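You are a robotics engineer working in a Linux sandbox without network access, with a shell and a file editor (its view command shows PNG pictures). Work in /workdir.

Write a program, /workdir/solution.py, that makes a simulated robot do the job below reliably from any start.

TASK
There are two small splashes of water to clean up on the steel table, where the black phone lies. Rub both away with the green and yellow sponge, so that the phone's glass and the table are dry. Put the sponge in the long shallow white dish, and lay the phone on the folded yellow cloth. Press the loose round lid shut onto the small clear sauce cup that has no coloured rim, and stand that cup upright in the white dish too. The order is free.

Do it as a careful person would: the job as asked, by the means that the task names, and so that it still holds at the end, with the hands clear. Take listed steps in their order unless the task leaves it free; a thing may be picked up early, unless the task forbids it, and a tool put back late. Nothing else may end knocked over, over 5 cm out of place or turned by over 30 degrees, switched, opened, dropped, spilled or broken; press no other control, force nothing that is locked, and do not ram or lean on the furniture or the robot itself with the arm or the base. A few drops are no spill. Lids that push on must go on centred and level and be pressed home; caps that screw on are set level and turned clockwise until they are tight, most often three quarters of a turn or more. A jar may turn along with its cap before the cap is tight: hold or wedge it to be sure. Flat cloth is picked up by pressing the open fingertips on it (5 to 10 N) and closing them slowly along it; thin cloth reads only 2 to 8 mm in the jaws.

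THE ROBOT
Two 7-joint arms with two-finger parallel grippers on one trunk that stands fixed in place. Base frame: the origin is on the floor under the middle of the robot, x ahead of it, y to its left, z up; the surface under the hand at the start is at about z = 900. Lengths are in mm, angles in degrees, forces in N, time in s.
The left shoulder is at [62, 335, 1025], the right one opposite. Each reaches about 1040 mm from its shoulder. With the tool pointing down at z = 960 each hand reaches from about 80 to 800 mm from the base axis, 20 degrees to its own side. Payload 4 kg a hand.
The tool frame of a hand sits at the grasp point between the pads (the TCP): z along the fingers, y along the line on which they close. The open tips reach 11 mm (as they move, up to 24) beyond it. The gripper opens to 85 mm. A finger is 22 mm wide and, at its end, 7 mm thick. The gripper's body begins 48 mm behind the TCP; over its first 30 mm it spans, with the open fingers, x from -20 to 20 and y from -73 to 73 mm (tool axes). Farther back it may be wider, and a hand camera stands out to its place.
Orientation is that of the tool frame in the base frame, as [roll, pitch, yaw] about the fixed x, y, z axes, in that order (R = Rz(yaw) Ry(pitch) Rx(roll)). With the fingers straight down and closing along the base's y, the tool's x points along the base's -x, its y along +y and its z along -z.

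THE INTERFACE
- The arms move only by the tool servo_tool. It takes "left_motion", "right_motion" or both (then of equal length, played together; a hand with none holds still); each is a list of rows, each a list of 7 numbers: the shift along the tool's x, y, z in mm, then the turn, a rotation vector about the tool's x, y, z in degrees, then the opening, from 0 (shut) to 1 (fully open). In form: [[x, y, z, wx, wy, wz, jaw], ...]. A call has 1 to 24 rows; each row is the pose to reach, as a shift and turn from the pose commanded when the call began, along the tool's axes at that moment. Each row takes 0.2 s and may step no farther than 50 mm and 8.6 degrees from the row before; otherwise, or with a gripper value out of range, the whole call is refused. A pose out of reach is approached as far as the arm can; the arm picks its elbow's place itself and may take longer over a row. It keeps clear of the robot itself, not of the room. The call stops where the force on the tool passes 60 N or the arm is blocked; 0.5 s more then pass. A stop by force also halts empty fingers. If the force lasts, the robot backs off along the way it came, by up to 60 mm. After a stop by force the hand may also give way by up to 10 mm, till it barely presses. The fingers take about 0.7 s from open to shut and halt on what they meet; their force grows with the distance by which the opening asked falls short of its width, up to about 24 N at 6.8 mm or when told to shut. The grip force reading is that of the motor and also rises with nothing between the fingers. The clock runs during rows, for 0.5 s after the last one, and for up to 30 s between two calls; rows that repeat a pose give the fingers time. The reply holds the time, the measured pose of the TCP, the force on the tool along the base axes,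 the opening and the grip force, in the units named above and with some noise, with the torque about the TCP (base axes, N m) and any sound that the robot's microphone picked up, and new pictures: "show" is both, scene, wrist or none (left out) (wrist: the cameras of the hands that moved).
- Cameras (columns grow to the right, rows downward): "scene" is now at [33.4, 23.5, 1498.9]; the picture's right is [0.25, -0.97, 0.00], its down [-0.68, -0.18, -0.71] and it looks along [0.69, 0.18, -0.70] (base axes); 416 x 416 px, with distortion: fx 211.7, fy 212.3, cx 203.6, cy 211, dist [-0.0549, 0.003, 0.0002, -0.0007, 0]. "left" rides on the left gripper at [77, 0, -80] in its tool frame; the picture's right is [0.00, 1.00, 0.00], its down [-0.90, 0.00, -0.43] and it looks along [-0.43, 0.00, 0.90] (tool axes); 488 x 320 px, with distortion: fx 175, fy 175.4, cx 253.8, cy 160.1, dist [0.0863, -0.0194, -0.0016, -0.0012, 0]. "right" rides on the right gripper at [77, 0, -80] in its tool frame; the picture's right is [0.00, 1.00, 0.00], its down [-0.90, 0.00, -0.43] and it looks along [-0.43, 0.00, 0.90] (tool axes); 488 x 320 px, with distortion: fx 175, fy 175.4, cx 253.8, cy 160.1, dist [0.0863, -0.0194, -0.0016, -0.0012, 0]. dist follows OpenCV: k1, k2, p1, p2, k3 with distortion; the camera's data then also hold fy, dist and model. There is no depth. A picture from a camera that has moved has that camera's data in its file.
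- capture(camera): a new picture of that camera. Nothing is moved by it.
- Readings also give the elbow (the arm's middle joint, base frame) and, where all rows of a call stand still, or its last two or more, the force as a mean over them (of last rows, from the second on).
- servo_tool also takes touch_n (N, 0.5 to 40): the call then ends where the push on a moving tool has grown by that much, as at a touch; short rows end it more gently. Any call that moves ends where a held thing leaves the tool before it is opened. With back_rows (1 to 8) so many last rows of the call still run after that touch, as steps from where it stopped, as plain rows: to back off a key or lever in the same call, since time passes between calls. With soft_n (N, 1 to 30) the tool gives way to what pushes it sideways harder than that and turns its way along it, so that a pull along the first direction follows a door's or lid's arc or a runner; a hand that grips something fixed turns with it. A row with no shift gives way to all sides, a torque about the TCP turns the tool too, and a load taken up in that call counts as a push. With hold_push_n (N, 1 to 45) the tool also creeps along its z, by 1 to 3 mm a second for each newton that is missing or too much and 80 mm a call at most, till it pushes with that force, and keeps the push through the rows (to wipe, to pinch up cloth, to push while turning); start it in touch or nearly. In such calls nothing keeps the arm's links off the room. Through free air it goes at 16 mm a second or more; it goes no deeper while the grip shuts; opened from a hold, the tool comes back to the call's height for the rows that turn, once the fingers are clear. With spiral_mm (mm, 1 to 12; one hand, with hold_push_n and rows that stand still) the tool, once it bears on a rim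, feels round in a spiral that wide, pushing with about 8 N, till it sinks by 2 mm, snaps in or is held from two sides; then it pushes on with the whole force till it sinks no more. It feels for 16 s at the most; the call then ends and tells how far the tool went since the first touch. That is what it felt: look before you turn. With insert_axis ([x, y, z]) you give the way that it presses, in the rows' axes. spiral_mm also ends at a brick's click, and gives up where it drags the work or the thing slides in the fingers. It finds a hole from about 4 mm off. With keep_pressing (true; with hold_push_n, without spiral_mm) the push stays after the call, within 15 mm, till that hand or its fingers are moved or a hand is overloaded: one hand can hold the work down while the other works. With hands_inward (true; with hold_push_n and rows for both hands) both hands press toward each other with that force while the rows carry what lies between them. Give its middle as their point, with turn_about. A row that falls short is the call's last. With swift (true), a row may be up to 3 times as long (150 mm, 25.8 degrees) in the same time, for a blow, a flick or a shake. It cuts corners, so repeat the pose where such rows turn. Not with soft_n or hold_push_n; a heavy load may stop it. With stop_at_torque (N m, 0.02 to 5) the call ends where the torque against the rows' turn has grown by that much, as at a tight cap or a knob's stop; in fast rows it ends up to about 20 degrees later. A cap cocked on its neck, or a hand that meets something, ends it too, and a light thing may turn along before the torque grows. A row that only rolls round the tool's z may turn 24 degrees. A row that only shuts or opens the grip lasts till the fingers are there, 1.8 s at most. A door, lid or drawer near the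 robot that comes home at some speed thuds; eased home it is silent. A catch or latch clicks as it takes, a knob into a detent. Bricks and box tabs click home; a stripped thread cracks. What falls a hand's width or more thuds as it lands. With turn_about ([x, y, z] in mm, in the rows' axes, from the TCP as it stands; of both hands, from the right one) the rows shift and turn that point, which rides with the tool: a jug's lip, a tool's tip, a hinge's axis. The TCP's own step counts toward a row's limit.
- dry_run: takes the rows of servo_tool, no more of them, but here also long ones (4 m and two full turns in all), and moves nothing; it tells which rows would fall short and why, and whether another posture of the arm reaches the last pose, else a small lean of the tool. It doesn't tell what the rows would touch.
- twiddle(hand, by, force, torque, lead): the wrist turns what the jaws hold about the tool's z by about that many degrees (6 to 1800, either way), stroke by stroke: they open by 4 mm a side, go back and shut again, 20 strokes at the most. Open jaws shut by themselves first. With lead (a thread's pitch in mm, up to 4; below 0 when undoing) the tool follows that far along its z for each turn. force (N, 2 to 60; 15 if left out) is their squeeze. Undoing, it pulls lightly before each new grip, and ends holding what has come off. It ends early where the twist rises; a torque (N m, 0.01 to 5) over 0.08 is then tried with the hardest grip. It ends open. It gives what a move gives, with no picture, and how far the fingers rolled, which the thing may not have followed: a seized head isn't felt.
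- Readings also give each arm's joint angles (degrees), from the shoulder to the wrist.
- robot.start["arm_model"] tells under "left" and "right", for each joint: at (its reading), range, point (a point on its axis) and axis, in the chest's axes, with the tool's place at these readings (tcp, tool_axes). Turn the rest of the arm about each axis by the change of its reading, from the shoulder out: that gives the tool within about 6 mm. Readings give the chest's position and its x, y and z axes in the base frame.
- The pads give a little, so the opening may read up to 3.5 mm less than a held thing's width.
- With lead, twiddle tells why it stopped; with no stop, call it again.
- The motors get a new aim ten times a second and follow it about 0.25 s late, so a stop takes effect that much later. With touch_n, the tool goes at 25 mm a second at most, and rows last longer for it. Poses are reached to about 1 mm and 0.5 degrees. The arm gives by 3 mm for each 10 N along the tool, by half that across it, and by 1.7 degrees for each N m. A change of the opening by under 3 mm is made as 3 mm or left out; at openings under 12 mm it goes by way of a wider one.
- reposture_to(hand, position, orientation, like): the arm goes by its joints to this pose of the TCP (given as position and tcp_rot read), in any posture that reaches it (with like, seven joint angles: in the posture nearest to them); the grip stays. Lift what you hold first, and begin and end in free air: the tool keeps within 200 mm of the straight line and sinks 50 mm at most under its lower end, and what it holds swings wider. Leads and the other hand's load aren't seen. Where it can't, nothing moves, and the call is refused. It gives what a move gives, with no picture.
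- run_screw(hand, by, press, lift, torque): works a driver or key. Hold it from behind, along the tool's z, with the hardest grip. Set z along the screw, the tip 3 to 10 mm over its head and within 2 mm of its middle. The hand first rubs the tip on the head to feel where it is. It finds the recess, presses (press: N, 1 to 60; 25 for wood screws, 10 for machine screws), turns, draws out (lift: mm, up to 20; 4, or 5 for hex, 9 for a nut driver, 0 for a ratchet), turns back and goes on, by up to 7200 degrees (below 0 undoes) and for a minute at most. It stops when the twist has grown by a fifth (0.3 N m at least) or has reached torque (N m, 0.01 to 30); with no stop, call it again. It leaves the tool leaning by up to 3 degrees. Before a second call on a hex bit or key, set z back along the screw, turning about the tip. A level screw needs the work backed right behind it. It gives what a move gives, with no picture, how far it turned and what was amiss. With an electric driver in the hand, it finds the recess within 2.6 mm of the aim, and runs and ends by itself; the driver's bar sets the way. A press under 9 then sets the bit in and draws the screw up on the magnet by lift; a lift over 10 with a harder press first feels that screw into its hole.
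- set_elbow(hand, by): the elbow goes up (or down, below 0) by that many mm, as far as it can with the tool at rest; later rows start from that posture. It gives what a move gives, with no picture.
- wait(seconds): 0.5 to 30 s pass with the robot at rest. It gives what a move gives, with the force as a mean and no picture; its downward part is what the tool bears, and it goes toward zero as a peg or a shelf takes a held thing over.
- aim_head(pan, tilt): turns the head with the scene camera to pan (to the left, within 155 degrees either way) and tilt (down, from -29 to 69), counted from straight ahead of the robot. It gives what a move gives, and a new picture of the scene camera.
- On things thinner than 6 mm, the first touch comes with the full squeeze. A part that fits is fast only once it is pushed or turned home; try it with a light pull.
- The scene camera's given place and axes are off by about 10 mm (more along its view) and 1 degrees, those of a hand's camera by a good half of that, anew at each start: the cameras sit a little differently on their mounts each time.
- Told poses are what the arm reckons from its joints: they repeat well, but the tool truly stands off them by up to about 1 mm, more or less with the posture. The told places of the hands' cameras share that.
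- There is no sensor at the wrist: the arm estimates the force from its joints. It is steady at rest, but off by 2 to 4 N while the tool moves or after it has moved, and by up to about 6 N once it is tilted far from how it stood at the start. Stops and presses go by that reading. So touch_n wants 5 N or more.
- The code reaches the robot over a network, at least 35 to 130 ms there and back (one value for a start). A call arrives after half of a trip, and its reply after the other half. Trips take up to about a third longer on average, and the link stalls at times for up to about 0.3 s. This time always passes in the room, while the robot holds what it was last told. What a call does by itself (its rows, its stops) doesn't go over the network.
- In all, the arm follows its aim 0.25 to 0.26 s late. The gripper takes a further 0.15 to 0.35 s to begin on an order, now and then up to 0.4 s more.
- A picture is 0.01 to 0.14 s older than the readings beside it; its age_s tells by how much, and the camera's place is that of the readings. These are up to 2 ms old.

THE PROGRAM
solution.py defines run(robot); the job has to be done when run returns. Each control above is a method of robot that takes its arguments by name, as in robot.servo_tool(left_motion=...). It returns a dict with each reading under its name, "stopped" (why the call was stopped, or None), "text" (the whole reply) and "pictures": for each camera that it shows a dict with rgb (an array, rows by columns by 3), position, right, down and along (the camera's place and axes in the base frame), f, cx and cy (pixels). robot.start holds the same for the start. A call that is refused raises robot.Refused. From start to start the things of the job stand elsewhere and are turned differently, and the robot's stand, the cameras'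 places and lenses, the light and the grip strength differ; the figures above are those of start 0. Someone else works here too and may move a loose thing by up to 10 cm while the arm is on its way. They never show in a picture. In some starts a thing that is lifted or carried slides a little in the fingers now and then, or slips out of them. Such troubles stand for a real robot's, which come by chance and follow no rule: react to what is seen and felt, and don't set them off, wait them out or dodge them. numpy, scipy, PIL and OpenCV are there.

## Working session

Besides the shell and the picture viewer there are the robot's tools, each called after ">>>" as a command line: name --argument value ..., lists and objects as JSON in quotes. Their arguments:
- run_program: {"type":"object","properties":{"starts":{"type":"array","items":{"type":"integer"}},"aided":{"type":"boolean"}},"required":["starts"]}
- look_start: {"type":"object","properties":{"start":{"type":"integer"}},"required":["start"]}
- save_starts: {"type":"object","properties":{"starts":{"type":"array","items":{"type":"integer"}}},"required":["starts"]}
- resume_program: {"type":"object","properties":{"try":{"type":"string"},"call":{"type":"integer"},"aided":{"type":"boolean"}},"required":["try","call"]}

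Start 0 reads:
time: 0.0
left_position: [347.6, 144.2, 1187.7]
left_tcp_rot: [180.0, 0.0, -180.0]
left_force: [0.0, 0.0, 0.0]
left_ft_torque: [0.0, 0.0, 0.0]
left_opening: 85.1
left_gripper_force: 0.1
left_joint angles: [20.5, 4.9, -13.8, 75.5, 1.2, 99.7, 146.0]
left_elbow: [93.8, 322.9, 1443.9]
right_position: [438.9, -136.9, 1138.0]
right_tcp_rot: [180.0, 0.0, 180.0]
right_force: [0.0, 0.0, 0.0]
right_ft_torque: [0.0, 0.0, 0.0]
right_opening: 85.1
right_gripper_force: 0.0
right_joint angles: [4.8, 18.2, -33.0, 70.7, 9.8, 93.8, 144.3]
right_elbow: [187.9, -326.1, 1425.9]
chest position: [0.1, -0.1, 1024.8]
chest axes: [[1.0, -0.0002, 0.0], [0.0002, 1.0, 0.0], [0.0, 0.0, 1.0]]
head pan, tilt: [14.7, 44.6]
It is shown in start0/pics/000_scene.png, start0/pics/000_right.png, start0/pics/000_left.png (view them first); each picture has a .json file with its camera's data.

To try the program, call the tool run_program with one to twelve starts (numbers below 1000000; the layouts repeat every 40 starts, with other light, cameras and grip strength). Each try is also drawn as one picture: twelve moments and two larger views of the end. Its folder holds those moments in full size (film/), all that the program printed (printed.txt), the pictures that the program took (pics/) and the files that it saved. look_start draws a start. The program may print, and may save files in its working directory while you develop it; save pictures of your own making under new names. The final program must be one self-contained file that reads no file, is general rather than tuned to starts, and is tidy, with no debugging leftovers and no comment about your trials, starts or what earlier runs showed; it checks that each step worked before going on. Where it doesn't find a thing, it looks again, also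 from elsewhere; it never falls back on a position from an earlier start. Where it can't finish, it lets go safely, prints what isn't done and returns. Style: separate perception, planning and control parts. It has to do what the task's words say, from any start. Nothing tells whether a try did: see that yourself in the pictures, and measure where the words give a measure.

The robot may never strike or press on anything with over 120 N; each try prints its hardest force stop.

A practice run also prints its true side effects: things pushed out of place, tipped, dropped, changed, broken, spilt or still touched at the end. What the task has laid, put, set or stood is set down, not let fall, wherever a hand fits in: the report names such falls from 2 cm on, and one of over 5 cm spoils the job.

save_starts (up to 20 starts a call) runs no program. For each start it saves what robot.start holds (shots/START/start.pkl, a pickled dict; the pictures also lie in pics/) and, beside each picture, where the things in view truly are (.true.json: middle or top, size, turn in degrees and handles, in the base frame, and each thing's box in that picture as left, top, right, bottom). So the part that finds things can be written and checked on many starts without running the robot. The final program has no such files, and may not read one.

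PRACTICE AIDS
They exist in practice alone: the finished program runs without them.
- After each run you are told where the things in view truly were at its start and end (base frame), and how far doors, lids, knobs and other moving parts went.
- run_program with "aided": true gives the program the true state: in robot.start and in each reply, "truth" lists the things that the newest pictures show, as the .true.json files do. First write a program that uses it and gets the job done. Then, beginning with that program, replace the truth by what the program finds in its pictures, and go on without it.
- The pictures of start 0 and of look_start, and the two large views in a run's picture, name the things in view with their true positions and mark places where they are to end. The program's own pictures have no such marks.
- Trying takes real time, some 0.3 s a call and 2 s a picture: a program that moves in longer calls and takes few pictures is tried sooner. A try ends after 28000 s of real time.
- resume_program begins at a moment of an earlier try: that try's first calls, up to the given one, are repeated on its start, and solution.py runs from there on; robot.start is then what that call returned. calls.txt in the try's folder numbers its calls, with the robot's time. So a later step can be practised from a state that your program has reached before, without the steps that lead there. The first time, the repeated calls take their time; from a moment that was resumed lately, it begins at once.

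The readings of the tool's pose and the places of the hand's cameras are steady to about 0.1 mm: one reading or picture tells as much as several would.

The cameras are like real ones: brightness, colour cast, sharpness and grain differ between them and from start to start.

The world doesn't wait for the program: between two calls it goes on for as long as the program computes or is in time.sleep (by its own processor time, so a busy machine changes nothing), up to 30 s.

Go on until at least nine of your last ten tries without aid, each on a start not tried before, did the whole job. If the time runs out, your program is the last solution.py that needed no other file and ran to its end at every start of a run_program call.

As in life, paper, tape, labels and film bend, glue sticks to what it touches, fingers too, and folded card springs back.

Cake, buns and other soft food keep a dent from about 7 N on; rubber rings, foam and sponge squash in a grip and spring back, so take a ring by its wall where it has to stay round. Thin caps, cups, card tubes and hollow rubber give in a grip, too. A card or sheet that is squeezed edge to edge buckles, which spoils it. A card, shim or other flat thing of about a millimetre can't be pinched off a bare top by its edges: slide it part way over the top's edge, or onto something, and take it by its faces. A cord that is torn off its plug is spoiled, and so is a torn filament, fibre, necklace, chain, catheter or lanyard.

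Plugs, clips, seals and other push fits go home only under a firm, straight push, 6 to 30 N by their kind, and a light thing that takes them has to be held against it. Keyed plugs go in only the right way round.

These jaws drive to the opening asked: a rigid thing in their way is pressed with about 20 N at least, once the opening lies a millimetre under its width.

```bash
cd /workdir; ls -laR . | head -50; cat start0/pics/*.json; nproc; free -g; python3 -c "import cv2, scipy, numpy; print(cv2.__version__, scipy.__version__, numpy.__version__)"; pip list 2>/dev/null
```

```text
.:
total 16
drwxr-xr-x  4 agent agent 4096 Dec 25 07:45 .
drwxr-xr-x 22 root  root  4096 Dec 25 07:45 ..
drwxr-xr-x  2 agent agent 4096 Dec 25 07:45 pics
drwxr-xr-x  3 agent agent 4096 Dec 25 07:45 start0

./pics:
total 8
drwxr-xr-x 2 agent agent 4096 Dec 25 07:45 .
drwxr-xr-x 4 agent agent 4096 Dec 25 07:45 ..

./start0:
total 12
drwxr-xr-x 3 agent agent 4096 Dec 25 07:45 .
drwxr-xr-x 4 agent agent 4096 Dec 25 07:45 ..
drwxr-xr-x 2 agent agent 4096 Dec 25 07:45 pics

./start0/pics:
total 704
drwxr-xr-x 2 agent agent   4096 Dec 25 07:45 .
drwxr-xr-x 3 agent agent   4096 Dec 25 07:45 ..
-rw-r--r-- 1 agent agent    273 Jan  1  1970 000_left.json
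-rw-r--r-- 1 agent agent 229660 Jan  1  1970 000_left.png
-rw-r--r-- 1 agent agent    273 Jan  1  1970 000_right.json
-rw-r--r-- 1 agent agent 213585 Jan  1  1970 000_right.png
-rw-r--r-- 1 agent agent    272 Jan  1  1970 000_scene.json
-rw-r--r-- 1 agent agent 245874 Jan  1  1970 000_scene.png
{"position": [270.1, 143.6, 1266.9], "right": [0.0007, 1.0, 0.0011], "down": [0.9023, -0.0011, 0.4313], "along": [0.4313, 0.0007, -0.9023], "f": 175.0, "cx": 253.8, "cy": 160.1, "fy": 175.4, "dist": [0.0863, -0.0194, -0.0016, -0.0012, 0], "model": "radial", "age_s": 0.027}{"position": [361.9, -136.8, 1218.4], "right": [-0.0001, 1.0, 0.0015], "down": [0.902, -0.0005, 0.4318], "along": [0.4318, 0.0015, -0.902], "f": 175.0, "cx": 253.8, "cy": 160.1, "fy": 175.4, "dist": [0.0863, -0.0194, -0.0016, -0.0012, 0], "model": "radial", "age_s": 0.039}{"position": [33.4, 23.5, 1498.9], "right": [0.2538, -0.9673, 0.0], "down": [-0.6787, -0.1781, -0.7125], "along": [0.6892, 0.1808, -0.7016], "f": 211.7, "cx": 203.6, "cy": 211.0, "fy": 212.3, "dist": [-0.0549, 0.003, 0.0002, -0.0007, 0], "model": "radial", "age_s": 0.044}2
               total        used        free      shared  buff/cache   available
Mem:               3           0           3           0           0           3
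Swap:              0           0           0
4.12.0 1.16.1 2.3.5
```

View /workdir/start0/pics/000_scene.png

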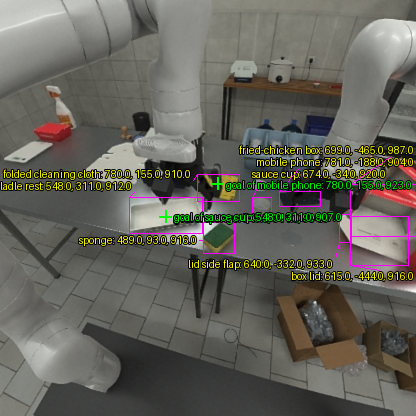

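View /workdir/start0/pics/000_left.png

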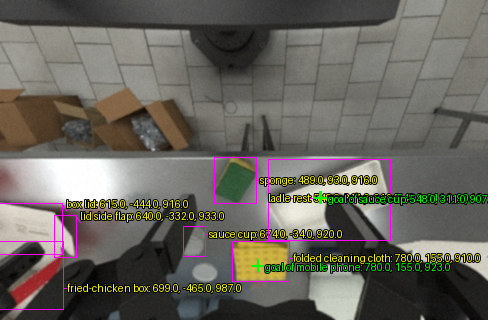

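View /workdir/start0/pics/000_right.png

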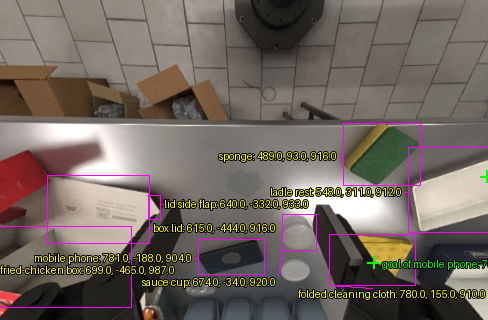

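>>> save_starts --starts '[0,1,2,3,4,5,6,7,8,9,10,11,12,13,14,15,16,17,18,19]'

```text
shots/0: start.pkl, pics/000_scene.true.json, pics/000_right.true.json, pics/000_left.true.json
shots/1: start.pkl, pics/000_scene.true.json, pics/000_right.true.json, pics/000_left.true.json
shots/2: start.pkl, pics/000_scene.true.json, pics/000_right.true.json, pics/000_left.true.json
shots/3: start.pkl, pics/000_scene.true.json, pics/000_right.true.json, pics/000_left.true.json
shots/4: start.pkl, pics/000_scene.true.json, pics/000_right.true.json, pics/000_left.true.json
shots/5: start.pkl, pics/000_scene.true.json, pics/000_right.true.json, pics/000_left.true.json
shots/6: start.pkl, pics/000_scene.true.json, pics/000_right.true.json, pics/000_left.true.json
shots/7: start.pkl, pics/000_scene.true.json, pics/000_right.true.json, pics/000_left.true.json
shots/8: start.pkl, pics/000_scene.true.json, pics/000_right.true.json, pics/000_left.true.json
shots/9: start.pkl, pics/000_scene.true.json, pics/000_right.true.json, pics/000_left.true.json
shots/10: start.pkl, pics/000_scene.true.json, pics/000_right.true.json, pics/000_left.true.json
shots/11: start.pkl, pics/000_scene.true.json, pics/000_right.true.json, pics/000_left.true.json
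shots/12: start.pkl, pics/000_scene.true.json, pics/000_right.true.json, pics/000_left.true.json
shots/13: start.pkl, pics/000_scene.true.json, pics/000_right.true.json, pics/000_left.true.json
shots/14: start.pkl, pics/000_scene.true.json, pics/000_right.true.json, pics/000_left.true.json
shots/15: start.pkl, pics/000_scene.true.json, pics/000_right.true.json, pics/000_left.true.json
shots/16: start.pkl, pics/000_scene.true.json, pics/000_right.true.json, pics/000_left.true.json
shots/17: start.pkl, pics/000_scene.true.json, pics/000_right.true.json, pics/000_left.true.json
shots/18: start.pkl, pics/000_scene.true.json, pics/000_right.true.json, pics/000_left.true.json
shots/19: start.pkl, pics/000_scene.true.json, pics/000_right.true.json, pics/000_left.true.json
```

>>> look_start --start 1

```text
time: 0.0
left_position: [337.1, 167.1, 1218.7]
left_tcp_rot: [-180.0, 0.0, -180.0]
left_force: [0.0, 0.0, 0.0]
left_ft_torque: [0.0, 0.0, 0.0]
left_opening: 85.1
left_gripper_force: 0.1
left_joint angles: [27.1, 2.5, -3.3, 72.2, 0.2, 105.2, 149.6]
left_elbow: [78.8, 327.0, 1445.0]
right_position: [361.5, -104.5, 1207.3]
right_tcp_rot: [-180.0, 0.0, 180.0]
right_force: [0.0, 0.0, 0.0]
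right_ft_torque: [0.0, 0.0, 0.0]
right_opening: 85.1
right_gripper_force: 0.1
right_joint angles: [35.5, 9.9, -1.5, 65.9, 0.3, 104.3, 143.1]
right_elbow: [121.9, -293.0, 1439.0]
chest position: [0.1, -0.1, 1024.7]
chest axes: [[1.0, -0.0002, 0.0], [0.0002, 1.0, 0.0], [0.0, 0.0, 1.0]]
head pan, tilt: [13.5, 54.4]
pictures: runs/002_start1/pics/000_scene.png, runs/002_start1/pics/000_right.png, runs/002_start1/pics/000_left.png
```

```bash
cd /workdir; for f in shots/0/pics/*.true.json; do echo $f; cat $f; echo; done; python3 -c "
import pickle
d=pickle.load(open('shots/0/start.pkl','rb'))
for k,v in d.items():
    if k=='pictures':
        for c,p in v.items(): print(c,{a:(b if a!='rgb' else b.shape) for a,b in p.items()})
    else: print(k,':',v)
"
```

```text
shots/0/pics/000_left.true.json
{"time_s": 0.0, "things": [{"name": "sponge", "centre": [489.0, 93.0, 916.0], "corners": [[543.0, 97.0, 903.0], [464.0, 141.0, 903.0], [435.0, 88.0, 903.0], [513.0, 45.0, 917.0]], "top_z": 932.0, "box": [214, 157, 256, 203]}, {"name": "ladle rest", "top": [548.0, 311.0, 904.0], "size": [112.0, 242.0], "yaw": 27.0}, {"name": "sauce cup", "centre": [674.0, -34.0, 920.0], "size": [70.0, 70.0, 39.0], "yaw": 93.0, "tilt": 0, "foot_top_z": [900.0, 939.0], "box": [183, 226, 205, 256]}, {"name": "ladle rest", "centre": [548.0, 311.0, 912.0], "size": [130.0, 260.0, 25.0], "yaw": 27.0, "tilt": 0, "foot_top_z": [900.0, 925.0], "box": [268, 159, 390, 240]}, {"name": "mobile phone", "centre": [781.0, -188.0, 904.0], "size": [74.0, 156.0, 9.0], "yaw": 19.0, "tilt": 0, "foot_top_z": [900.0, 909.0]}, {"name": "folded cleaning cloth", "centre": [780.0, 155.0, 910.0], "size": [161.0, 168.0, 20.0], "yaw": -90.0, "tilt": 0, "foot_top_z": [899.0, 921.0], "box": [232, 241, 289, 281]}, {"name": "lid side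 flap", "centre": [640.0, -332.0, 933.0], "handles": [[657.0, -309.0, 944.0]], "moves": "turns", "axis": [0.98, -0.18, 0.11], "pivot": [594.0, -345.0, 920.0], "now": 15.7, "shut_open": [104.0, 0.0], "box": [54, 215, 76, 257]}, {"name": "box lid", "centre": [615.0, -444.0, 916.0], "handles": [[555.0, -433.0, 910.0]], "moves": "turns", "axis": [0.17, 0.98, 0.09], "pivot": [659.0, -547.0, 915.0], "now": 7.8, "shut_open": [98.0, 0.0], "box": [-2, 203, 62, 254]}, {"name": "fried-chicken box", "centre": [699.0, -465.0, 987.0], "size": [196.0, 123.0, 63.0], "yaw": 80.0, "tilt": 96, "foot_top_z": [914.0, 1059.0], "box": [-2, 241, 63, 309]}]}
shots/0/pics/000_right.true.json
{"time_s": 0.0, "things": [{"name": "sponge", "centre": [489.0, 93.0, 916.0], "corners": [[543.0, 97.0, 903.0], [464.0, 141.0, 903.0], [435.0, 88.0, 903.0], [513.0, 45.0, 917.0]], "top_z": 932.0, "box": [343, 123, 420, 185]}, {"name": "ladle rest", "top": [548.0, 311.0, 904.0], "size": [112.0, 242.0], "yaw": 27.0}, {"name": "sauce cup", "centre": [674.0, -34.0, 920.0], "size": [70.0, 70.0, 39.0], "yaw": 93.0, "tilt": 0, "foot_top_z": [900.0, 939.0], "box": [282, 214, 316, 250]}, {"name": "ladle rest", "centre": [548.0, 311.0, 912.0], "size": [130.0, 260.0, 25.0], "yaw": 27.0, "tilt": 0, "foot_top_z": [900.0, 925.0], "box": [408, 147, 507, 232]}, {"name": "mobile phone", "centre": [781.0, -188.0, 904.0], "size": [74.0, 156.0, 9.0], "yaw": 19.0, "tilt": 0, "foot_top_z": [900.0, 909.0], "box": [198, 239, 264, 274]}, {"name": "folded cleaning cloth", "centre": [780.0, 155.0, 910.0], "size": [161.0, 168.0, 20.0], "yaw": -90.0, "tilt": 0, "foot_top_z": [899.0, 921.0], "box": [329, 234, 415, 285]}, {"name": "lid side flap", "centre": [640.0, -332.0, 933.0], "handles": [[657.0, -309.0, 944.0]], "moves": "turns", "axis":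 [0.98, -0.18, 0.11], "pivot": [594.0, -345.0, 920.0], "now": 15.7, "shut_open": [104.0, 0.0], "box": [148, 195, 160, 219]}, {"name": "box lid", "centre": [615.0, -444.0, 916.0], "handles": [[555.0, -433.0, 910.0]], "moves": "turns", "axis": [0.17, 0.98, 0.09], "pivot": [659.0, -547.0, 915.0], "now": 7.8, "shut_open": [98.0, 0.0], "box": [47, 175, 149, 243]}, {"name": "fried-chicken box", "centre": [699.0, -465.0, 987.0], "size": [196.0, 123.0, 63.0], "yaw": 80.0, "tilt": 96, "foot_top_z": [914.0, 1059.0], "box": [-2, 226, 131, 307]}]}
shots/0/pics/000_scene.true.json
{"time_s": 0.0, "things": [{"name": "sponge", "centre": [489.0, 93.0, 916.0], "corners": [[543.0, 97.0, 903.0], [464.0, 141.0, 903.0], [435.0, 88.0, 903.0], [513.0, 45.0, 917.0]], "top_z": 932.0, "box": [203, 222, 234, 253]}, {"name": "ladle rest", "top": [548.0, 311.0, 904.0], "size": [112.0, 242.0], "yaw": 27.0}, {"name": "sauce cup", "centre": [674.0, -34.0, 920.0], "size": [70.0, 70.0, 39.0], "yaw": 93.0, "tilt": 0, "foot_top_z": [900.0, 939.0], "box": [252, 197, 271, 215]}, {"name": "ladle rest", "centre": [548.0, 311.0, 912.0], "size": [130.0, 260.0, 25.0], "yaw": 27.0, "tilt": 0, "foot_top_z": [900.0, 925.0], "box": [129, 197, 202, 233]}, {"name": "mobile phone", "centre": [781.0, -188.0, 904.0], "size": [74.0, 156.0, 9.0], "yaw": 19.0, "tilt": 0, "foot_top_z": [900.0, 909.0], "box": [279, 191, 320, 206]}, {"name": "folded cleaning cloth", "centre": [780.0, 155.0, 910.0], "size": [161.0, 168.0, 20.0], "yaw": -90.0, "tilt": 0, "foot_top_z": [899.0, 921.0], "box": [197, 174, 239, 201]}, {"name": "lid side flap", "centre": [640.0, -332.0, 933.0], "handles": [[657.0, -309.0, 944.0]], "moves": "turns", "axis": [0.98, -0.18, 0.11], "pivot": [594.0, -345.0, 920.0], "now": 15.7, "shut_open": [104.0, 0.0], "box":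 [339, 214, 351, 242]}, {"name": "box lid", "centre": [615.0, -444.0, 916.0], "handles": [[555.0, -433.0, 910.0]], "moves": "turns", "axis": [0.17, 0.98, 0.09], "pivot": [659.0, -547.0, 915.0], "now": 7.8, "shut_open": [98.0, 0.0], "box": [350, 216, 408, 265]}, {"name": "fried-chicken box", "centre": [699.0, -465.0, 987.0], "size": [196.0, 123.0, 63.0], "yaw": 80.0, "tilt": 96, "foot_top_z": [914.0, 1059.0], "box": [350, 184, 433, 236]}]}
stopped : None
text : time: 0.0
left_position: [347.6, 144.2, 1187.7]
left_tcp_rot: [180.0, 0.0, -180.0]
left_force: [0.0, 0.0, 0.0]
left_ft_torque: [0.0, 0.0, 0.0]
left_opening: 85.1
left_gripper_force: 0.1
left_joint angles: [20.5, 4.9, -13.8, 75.5, 1.2, 99.7, 146.0]
left_elbow: [93.8, 322.9, 1443.9]
right_position: [438.9, -136.9, 1138.0]
right_tcp_rot: [180.0, 0.0, 180.0]
right_force: [0.0, 0.0, 0.0]
right_ft_torque: [0.0, 0.0, 0.0]
right_opening: 85.1
right_gripper_force: 0.0
right_joint angles: [4.8, 18.2, -33.0, 70.7, 9.8, 93.8, 144.3]
right_elbow: [187.9, -326.1, 1425.9]
chest position: [0.1, -0.1, 1024.8]
chest axes: [[1.0, -0.0002, 0.0], [0.0002, 1.0, 0.0], [0.0, 0.0, 1.0]]
head pan, tilt: [14.7, 44.6]
time : 0.0
left_position : [347.6, 144.2, 1187.7]
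left_tcp_rot : [180.0, 0.0, -180.0]
left_force : [0.0, 0.0, 0.0]
left_ft_torque : [0.0, 0.0, 0.0]
left_opening : 85.1
left_gripper_force : 0.1
left_joint angles : [20.5, 4.9, -13.8, 75.5, 1.2, 99.7, 146.0]
left_elbow : [93.8, 322.9, 1443.9]
right_position : [438.9, -136.9, 1138.0]
right_tcp_rot : [180.0, 0.0, 180.0]
right_force : [0.0, 0.0, 0.0]
right_ft_torque : [0.0, 0.0, 0.0]
right_opening : 85.1
right_gripper_force : 0.0
right_joint angles : [4.8, 18.2, -33.0, 70.7, 9.8, 93.8, 144.3]
right_elbow : [187.9, -326.1, 1425.9]
chest position : [0.1, -0.1, 1024.8]
chest axes : [[1.0, -0.0002, 0.0], [0.0002, 1.0, 0.0], [0.0, 0.0, 1.0]]
head pan, tilt : [14.7, 44.6]
scene {'position': array([  33.4,   23.5, 1498.9]), 'right': array([ 0.2538, -0.9673,  0.    ]), 'down': array([-0.6787, -0.1781, -0.7125]), 'along': array([ 0.6892,  0.1808, -0.7016]), 'f': 211.7, 'cx': 203.6, 'cy': 211.0, 'fy': 212.3, 'dist': array([-0.0549,  0.003 ,  0.0002, -0.0007,  0.    ]), 'model': 'radial', 'age_s': 0.044, 'rgb': (416, 416, 3)}
right {'position': array([ 361.9, -136.8, 1218.4]), 'right': array([-1.0e-04,  1.0e+00,  1.5e-03]), 'down': array([ 9.020e-01, -5.000e-04,  4.318e-01]), 'along': array([ 0.4318,  0.0015, -0.902 ]), 'f': 175.0, 'cx': 253.8, 'cy': 160.1, 'fy': 175.4, 'dist': array([ 0.0863, -0.0194, -0.0016, -0.0012,  0.    ]), 'model': 'radial', 'age_s': 0.039, 'rgb': (320, 488, 3)}
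left {'position': array([ 270.1,  143.6, 1266.9]), 'right': array([7.0e-04, 1.0e+00, 1.1e-03]), 'down': array([ 0.9023, -0.0011,  0.4313]), 'along': array([ 4.313e-01,  7.000e-04, -9.023e-01]), 'f': 175.0, 'cx': 253.8, 'cy': 160.1, 'fy': 175.4, 'dist': array([ 0.0863, -0.0194, -0.0016, -0.0012,  0.    ]), 'model': 'radial', 'age_s': 0.027, 'rgb': (320, 488, 3)}
arm_model : {'left': {'at': [20.49, 4.93, -13.79, 75.49, 1.22, 99.72, 145.99], 'range': [[-175.0, 175.0], [-126.0, 126.0], [-175.0, 175.0], [2.0, 145.0], [-175.0, 175.0], [-117.0, 117.0], [-175.0, 175.0]], 'point': [[60.0, 330.0, -128.4], [61.9, 335.0, 0.0], [81.1, 334.7, 209.6], [94.4, 323.1, 419.3], [261.1, 202.8, 454.6], [347.5, 144.3, 472.5], [347.5, 144.2, 305.1]], 'axis': [[0.0, 0.0, -1.0], [0.35, 0.9368, 0.0], [0.0805, -0.0301, 0.9963], [0.5624, 0.8266, -0.0205], [0.8169, -0.5516, 0.1688], [0.5595, 0.8288, 0.0005], [0.0003, 0.0004, -1.0]], 'slides': [False, False, False, False, False, False, False], 'tcp': [347.5, 144.2, 163.0], 'tool_axes': [[-1.0, 0.0003, -0.0003], [0.0003, 1.0, 0.0004], [0.0003, 0.0004, -1.0]]}, 'right': {'at': [4.76, 18.18, -32.99, 70.72, 9.79, 93.75, 144.26], 'range': [[-175.0, 175.0], [-126.0, 126.0], [-175.0, 175.0], [2.0, 145.0], [-175.0, 175.0], [-117.0, 117.0], [-175.0, 175.0]], 'point': [[60.0, -330.0, -128.4], [60.4, -335.4, 0.0], [126.4, -336.3, 199.9], [188.1, -325.8, 400.8], [353.1, -199.2, 415.8], [438.8, -137.3, 422.8], [438.8, -137.0, 255.4]], 'axis': [[0.0, 0.0, 1.0], [-0.0829, 0.9966, 0.0], [-0.311, -0.0259, -0.9501], [-0.585, 0.793, 0.1699], [-0.8097, -0.5831, -0.0666], [-0.5844, 0.8115, 0.0003], [-0.0007, -0.0009, 1.0]], 'slides': [False, False, False, False, False, False, False], 'tcp': [438.9, -136.9, 113.3], 'tool_axes': [[-1.0, -0.0004, -0.0007], [-0.0004, 1.0, 0.0009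], [0.0007, 0.0009, -1.0]]}}
```

>>> save_starts --starts '[20,21,22,23,24,25,26,27,28,29,30,31,32,33,34,35,36,37,38,39]'

```text
shots/20: start.pkl, pics/000_scene.true.json, pics/000_right.true.json, pics/000_left.true.json
shots/21: start.pkl, pics/000_scene.true.json, pics/000_right.true.json, pics/000_left.true.json
shots/22: start.pkl, pics/000_scene.true.json, pics/000_right.true.json, pics/000_left.true.json
shots/23: start.pkl, pics/000_scene.true.json, pics/000_right.true.json, pics/000_left.true.json
shots/24: start.pkl, pics/000_scene.true.json, pics/000_right.true.json, pics/000_left.true.json
shots/25: start.pkl, pics/000_scene.true.json, pics/000_right.true.json, pics/000_left.true.json
shots/26: start.pkl, pics/000_scene.true.json, pics/000_right.true.json, pics/000_left.true.json
shots/27: start.pkl, pics/000_scene.true.json, pics/000_right.true.json, pics/000_left.true.json
shots/28: start.pkl, pics/000_scene.true.json, pics/000_right.true.json, pics/000_left.true.json
shots/29: start.pkl, pics/000_scene.true.json, pics/000_right.true.json, pics/000_left.true.json
shots/30: start.pkl, pics/000_scene.true.json, pics/000_right.true.json, pics/000_left.true.json
shots/31: start.pkl, pics/000_scene.true.json, pics/000_right.true.json, pics/000_left.true.json
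shots/32: start.pkl, pics/000_scene.true.json, pics/000_right.true.json, pics/000_left.true.json
shots/33: start.pkl, pics/000_scene.true.json, pics/000_right.true.json, pics/000_left.true.json
shots/34: start.pkl, pics/000_scene.true.json, pics/000_right.true.json, pics/000_left.true.json
shots/35: start.pkl, pics/000_scene.true.json, pics/000_right.true.json, pics/000_left.true.json
shots/36: start.pkl, pics/000_scene.true.json, pics/000_right.true.json, pics/000_left.true.json
shots/37: start.pkl, pics/000_scene.true.json, pics/000_right.true.json, pics/000_left.true.json
shots/38: start.pkl, pics/000_scene.true.json, pics/000_right.true.json, pics/000_left.true.json
shots/39: start.pkl, pics/000_scene.true.json, pics/000_right.true.json, pics/000_left.true.json
```

```bash
cd /workdir; mkdir -p dev; cat > dev/tab.py <<'E'
import json,glob,pickle
for s in range(40):
    T={}
    for c in ['scene','left','right']:
        for t in json.load(open(f'shots/{s}/pics/000_{c}.true.json'))['things']:
            if 'centre' in t: T[t['name']]=t
    d=pickle.load(open(f'shots/{s}/start.pkl','rb'))
    out=f"{s:2d} "
    for n in ['sponge','ladle rest','sauce cup','mobile phone','folded cleaning cloth','fried-chicken box']:
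        t=T.pop(n,None)
        if t is None: out+=f"| {n[:6]} none ";continue
        out+=f"| {n[:6]} {[int(v) for v in t['centre']]} {t.get('yaw','')} "
    print(out, [k for k in T if k not in('box lid','lid side flap')])
E
python3 dev/tab.py
cat > dev/mont.py <<'E'
import pickle,numpy as np,cv2,sys
cam=sys.argv[1]; ss=[int(a) for a in sys.argv[3:]]
ims=[]
for s in ss:
    d=pickle.load(open(f'shots/{s}/start.pkl','rb'))
    im=d['pictures'][cam]['rgb'][:,:,::-1].copy()
    cv2.putText(im,str(s),(5,20),0,0.7,(0,255,255),2)
    ims.append(im)
n=4
while len(ims)%n: ims.append(ims[0]*0)
cv2.imwrite(sys.argv[2],np.vstack([np.hstack(ims[i:i+n]) for i in range(0,len(ims),n)]))
E
python3 dev/mont.py scene dev/m1.png 0 1 2 3 4 5 6 7 8 9 10 11; python3 dev/mont.py right dev/m2.png 0 1 2 3 4 5 6 7 8 9 10 11 12 13 14 15
```

```text
 0 | sponge [489, 93, 916]  | ladle  [548, 311, 912] 27.0 | sauce  [674, -34, 920] 93.0 | mobile [781, -188, 904] 19.0 | folded [780, 155, 910] -90.0 | fried- [699, -465, 987] 80.0  []
 1 | sponge [378, -36, 916]  | ladle  [433, 408, 912] -92.0 | sauce  [469, 79, 920] -149.0 | mobile [700, -194, 904] -64.0 | folded [680, 155, 910] -90.0 | fried- none  []
 2 | sponge [569, 0, 916]  | ladle  [550, 200, 912] 0.0 | sauce  [703, -61, 920] -64.0 | mobile [800, -194, 904] -64.0 | folded [749, 156, 910] 1.0 | fried- [699, -465, 987] 80.0  []
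 3 | sponge [457, -74, 916]  | ladle  [521, 157, 912] -10.0 | sauce  [611, -239, 920] 93.0 | mobile [750, -244, 904] -64.0 | folded [730, 105, 910] -90.0 | fried- none  ['rice meal box', 'sauce cup lid']
 4 | sponge [494, -27, 916]  | ladle  [532, 210, 912] 20.0 | sauce  [717, -119, 920] 160.0 | mobile [800, -244, 904] -64.0 | folded [780, 105, 910] -90.0 | fried- none  ['rice meal box']
 5 | sponge [435, -34, 916]  | ladle  [523, 186, 912] -176.0 | sauce  [671, 6, 920] -1.0 | mobile [750, -194, 904] -64.0 | folded [730, 155, 910] -90.0 | fried- none  ['sauce cup lid', 'rice meal box']
 6 | sponge [581, -14, 916]  | ladle  [547, 382, 912] -79.0 | sauce  [698, -61, 920] 75.0 | mobile [800, -194, 904] -64.0 | folded [780, 155, 910] -90.0 | fried- none  []
 7 | sponge [457, -35, 916]  | ladle  [488, 246, 912] 154.0 | sauce  [627, -41, 920] 100.0 | mobile [750, -194, 904] -64.0 | folded [730, 155, 910] -90.0 | fried- none  ['rice meal box']
 8 | sponge [444, -82, 916]  | ladle  [489, 326, 912] -147.0 | sauce  [592, -110, 920] 88.0 | mobile [750, -244, 904] -64.0 | folded [730, 105, 910] -90.0 | fried- none  []
 9 | sponge [447, -34, 916]  | ladle  [469, 235, 912] 12.0 | sauce  [669, -47, 920] -149.0 | mobile [732, -201, 904] 179.0 | folded [751, 155, 910] 87.0 | fried- none  ['rice meal box']
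10 | sponge [594, -25, 916]  | ladle  [559, 283, 912] -178.0 | sauce  [718, -32, 920] -10.0 | mobile [800, -194, 904] -64.0 | folded [780, 155, 910] -90.0 | fried- [699, -465, 987] 80.0  []
11 | sponge [542, -28, 916]  | ladle  [580, 417, 912] -179.0 | sauce  [650, -20, 920] -90.0 | mobile [750, -194, 904] -64.0 | folded [725, 136, 910] -72.0 | fried- none  []
12 | sponge [532, -48, 916]  | ladle  [471, 205, 912] -157.0 | sauce  [687, -100, 920] -174.0 | mobile [750, -244, 904] -64.0 | folded [743, 98, 910] -76.0 | fried- none  []
13 | sponge [481, 96, 916]  | ladle  [448, 346, 912] 2.0 | sauce  [614, -39, 920] 120.0 | mobile [750, -194, 904] -64.0 | folded [730, 155, 910] -90.0 | fried- [649, -465, 987] 80.0  ['rice meal box', 'sauce cup lid']
14 | sponge [436, 16, 916]  | ladle  [471, 240, 912] 2.0 | sauce  [689, 37, 920] -98.0 | mobile [750, -144, 904] -64.0 | folded [715, 208, 910] -168.0 | fried- [508, -556, 959] -67.0  ['sauce cup lid']
15 | sponge [465, -50, 916]  | ladle  [500, 194, 912] 1.0 | sauce  [674, -116, 920] 29.0 | mobile [750, -244, 904] -64.0 | folded [730, 105, 910] -90.0 | fried- [649, -515, 987] 80.0  ['sauce cup lid']
16 | sponge [469, 60, 916]  | ladle  [419, 285, 912] 5.0 | sauce  [549, -64, 920] 103.0 | mobile [700, -244, 904] -64.0 | folded [680, 105, 910] -90.0 | fried- none  []
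17 | sponge [384, 33, 916]  | ladle  [420, 320, 912] -1.0 | sauce  [636, -22, 920] -105.0 | mobile [700, -144, 904] -64.0 | folded [680, 205, 910] -90.0 | fried- [604, -500, 982] 54.0  ['rice meal box', 'sauce cup lid']
18 | sponge [484, -33, 916]  | ladle  [479, 237, 912] -10.0 | sauce  [646, -68, 920] -88.0 | mobile [750, -194, 904] -64.0 | folded [681, 148, 910] 12.0 | fried- none  ['rice meal box']
19 | sponge [416, -29, 916]  | ladle  [420, 186, 912] 173.0 | sauce  [557, -55, 920] -3.0 | mobile [700, -244, 904] -64.0 | folded [655, 104, 910] 100.0 | fried- [599, -515, 987] 80.0  ['rice meal box', 'sauce cup lid', 'crumpled wrapper']
20 | sponge [476, 7, 916]  | ladle  [509, 398, 912] 136.0 | sauce  [653, -103, 920] -51.0 | mobile [750, -244, 904] -64.0 | folded [748, 102, 910] 17.0 | fried- [649, -515, 987] 80.0  ['sauce cup lid']
21 | sponge [481, 16, 916]  | ladle  [500, 250, 912] 0.0 | sauce  [631, -2, 920] -50.0 | mobile [750, -144, 904] -64.0 | folded [691, 199, 910] -85.0 | fried- none  ['rice meal box']
22 | sponge [476, 43, 916]  | ladle  [481, 417, 912] -159.0 | sauce  [610, -93, 920] -102.0 | mobile [750, -194, 904] -64.0 | folded [730, 155, 910] -90.0 | fried- none  []
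23 | sponge [434, 35, 916]  | ladle  [492, 322, 912] -21.0 | sauce  [604, 12, 920] -178.0 | mobile [750, -144, 904] -64.0 | folded [746, 203, 910] 101.0 | fried- [649, -415, 987] 80.0  ['sauce cup lid']
24 | sponge [411, -57, 916]  | ladle  [471, 273, 912] 12.0 | sauce  [588, -54, 920] 53.0 | mobile [700, -244, 904] -64.0 | folded [680, 105, 910] -90.0 | fried- none  ['rice meal box', 'sauce cup lid']
25 | sponge [459, 149, 916]  | ladle  [505, 387, 912] -67.0 | sauce  [651, -39, 920] 50.0 | mobile [750, -194, 904] -64.0 | folded [730, 155, 910] -90.0 | fried- none  []
26 | sponge [434, 73, 916]  | ladle  [437, 332, 912] -1.0 | sauce  [575, 55, 920] -89.0 | mobile [750, -144, 904] -64.0 | folded [730, 205, 910] -90.0 | fried- [649, -415, 987] 80.0  ['sauce cup lid']
27 | sponge [600, 46, 916]  | ladle  [501, 358, 912] -172.0 | sauce  [724, -43, 920] 17.0 | mobile [801, -206, 904] -179.0 | folded [788, 146, 910] -176.0 | fried- none  []
28 | sponge [549, -82, 916]  | ladle  [608, 197, 912] 178.0 | sauce  [650, -94, 920] -112.0 | mobile [800, -244, 904] -64.0 | folded [798, 112, 910] 7.0 | fried- none  ['rice meal box']
29 | sponge [435, 3, 916]  | ladle  [437, 221, 912] 1.0 | sauce  [643, -65, 920] 148.0 | mobile [750, -194, 904] -64.0 | folded [699, 155, 910] -135.0 | fried- [649, -465, 987] 80.0  ['sauce cup lid', 'rice meal box']
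30 | sponge [556, 205, 916]  | ladle  [522, 408, 912] 168.0 | sauce  [593, 31, 920] 128.0 | mobile [732, -147, 904] -1.0 | folded [730, 205, 910] -90.0 | fried- none  []
31 | sponge [410, -24, 916]  | ladle  [450, 200, 912] 0.0 | sauce  [621, -58, 920] -120.0 | mobile [700, -194, 904] -64.0 | folded [680, 155, 910] -90.0 | fried- none  []
32 | sponge [433, -24, 916]  | ladle  [470, 265, 912] 6.0 | sauce  [671, -51, 920] 0.0 | mobile [750, -194, 904] -64.0 | folded [674, 136, 910] 91.0 | fried- none  ['rice meal box']
33 | sponge [540, -10, 916]  | ladle  [524, 221, 912] -12.0 | sauce  [655, -61, 920] 70.0 | mobile [800, -194, 904] -64.0 | folded [755, 142, 910] 111.0 | fried- none  []
34 | sponge [454, 150, 916]  | ladle  [489, 427, 912] 66.0 | sauce  [669, -13, 920] 175.0 | mobile [750, -144, 904] -64.0 | folded [755, 206, 910] -172.0 | fried- none  []
35 | sponge [494, 105, 916]  | ladle  [507, 444, 912] 46.0 | sauce  [674, -52, 920] -3.0 | mobile [750, -194, 904] -64.0 | folded [708, 148, 910] 11.0 | fried- [649, -465, 987] 80.0  ['sauce cup lid']
36 | sponge [531, -22, 916]  | ladle  [500, 200, 912] 0.0 | sauce  [649, 1, 920] -105.0 | mobile [750, -194, 904] -64.0 | folded [730, 155, 910] -90.0 | fried- [649, -465, 987] 80.0  ['rice meal box', 'sauce cup lid']
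37 | sponge [399, -38, 916]  | ladle  [430, 253, 912] 6.0 | sauce  [595, -108, 920] 123.0 | mobile [701, -184, 904] 3.0 | folded [656, 140, 910] 3.0 | fried- none  ['rice meal box', 'sauce cup lid']
38 | sponge [485, 42, 916]  | ladle  [485, 481, 912] 164.0 | sauce  [366, 32, 920] -86.0 | mobile [696, -163, 904] 164.0 | folded [647, 215, 910] 75.0 | fried- [599, -415, 987] 80.0  ['rice meal box']
39 | sponge [456, -1, 916]  | ladle  [502, 239, 912] -3.0 | sauce  [609, -21, 920] -54.0 | mobile [750, -194, 904] -64.0 | folded [706, 144, 910] 105.0 | fried- none  ['rice meal box']
```

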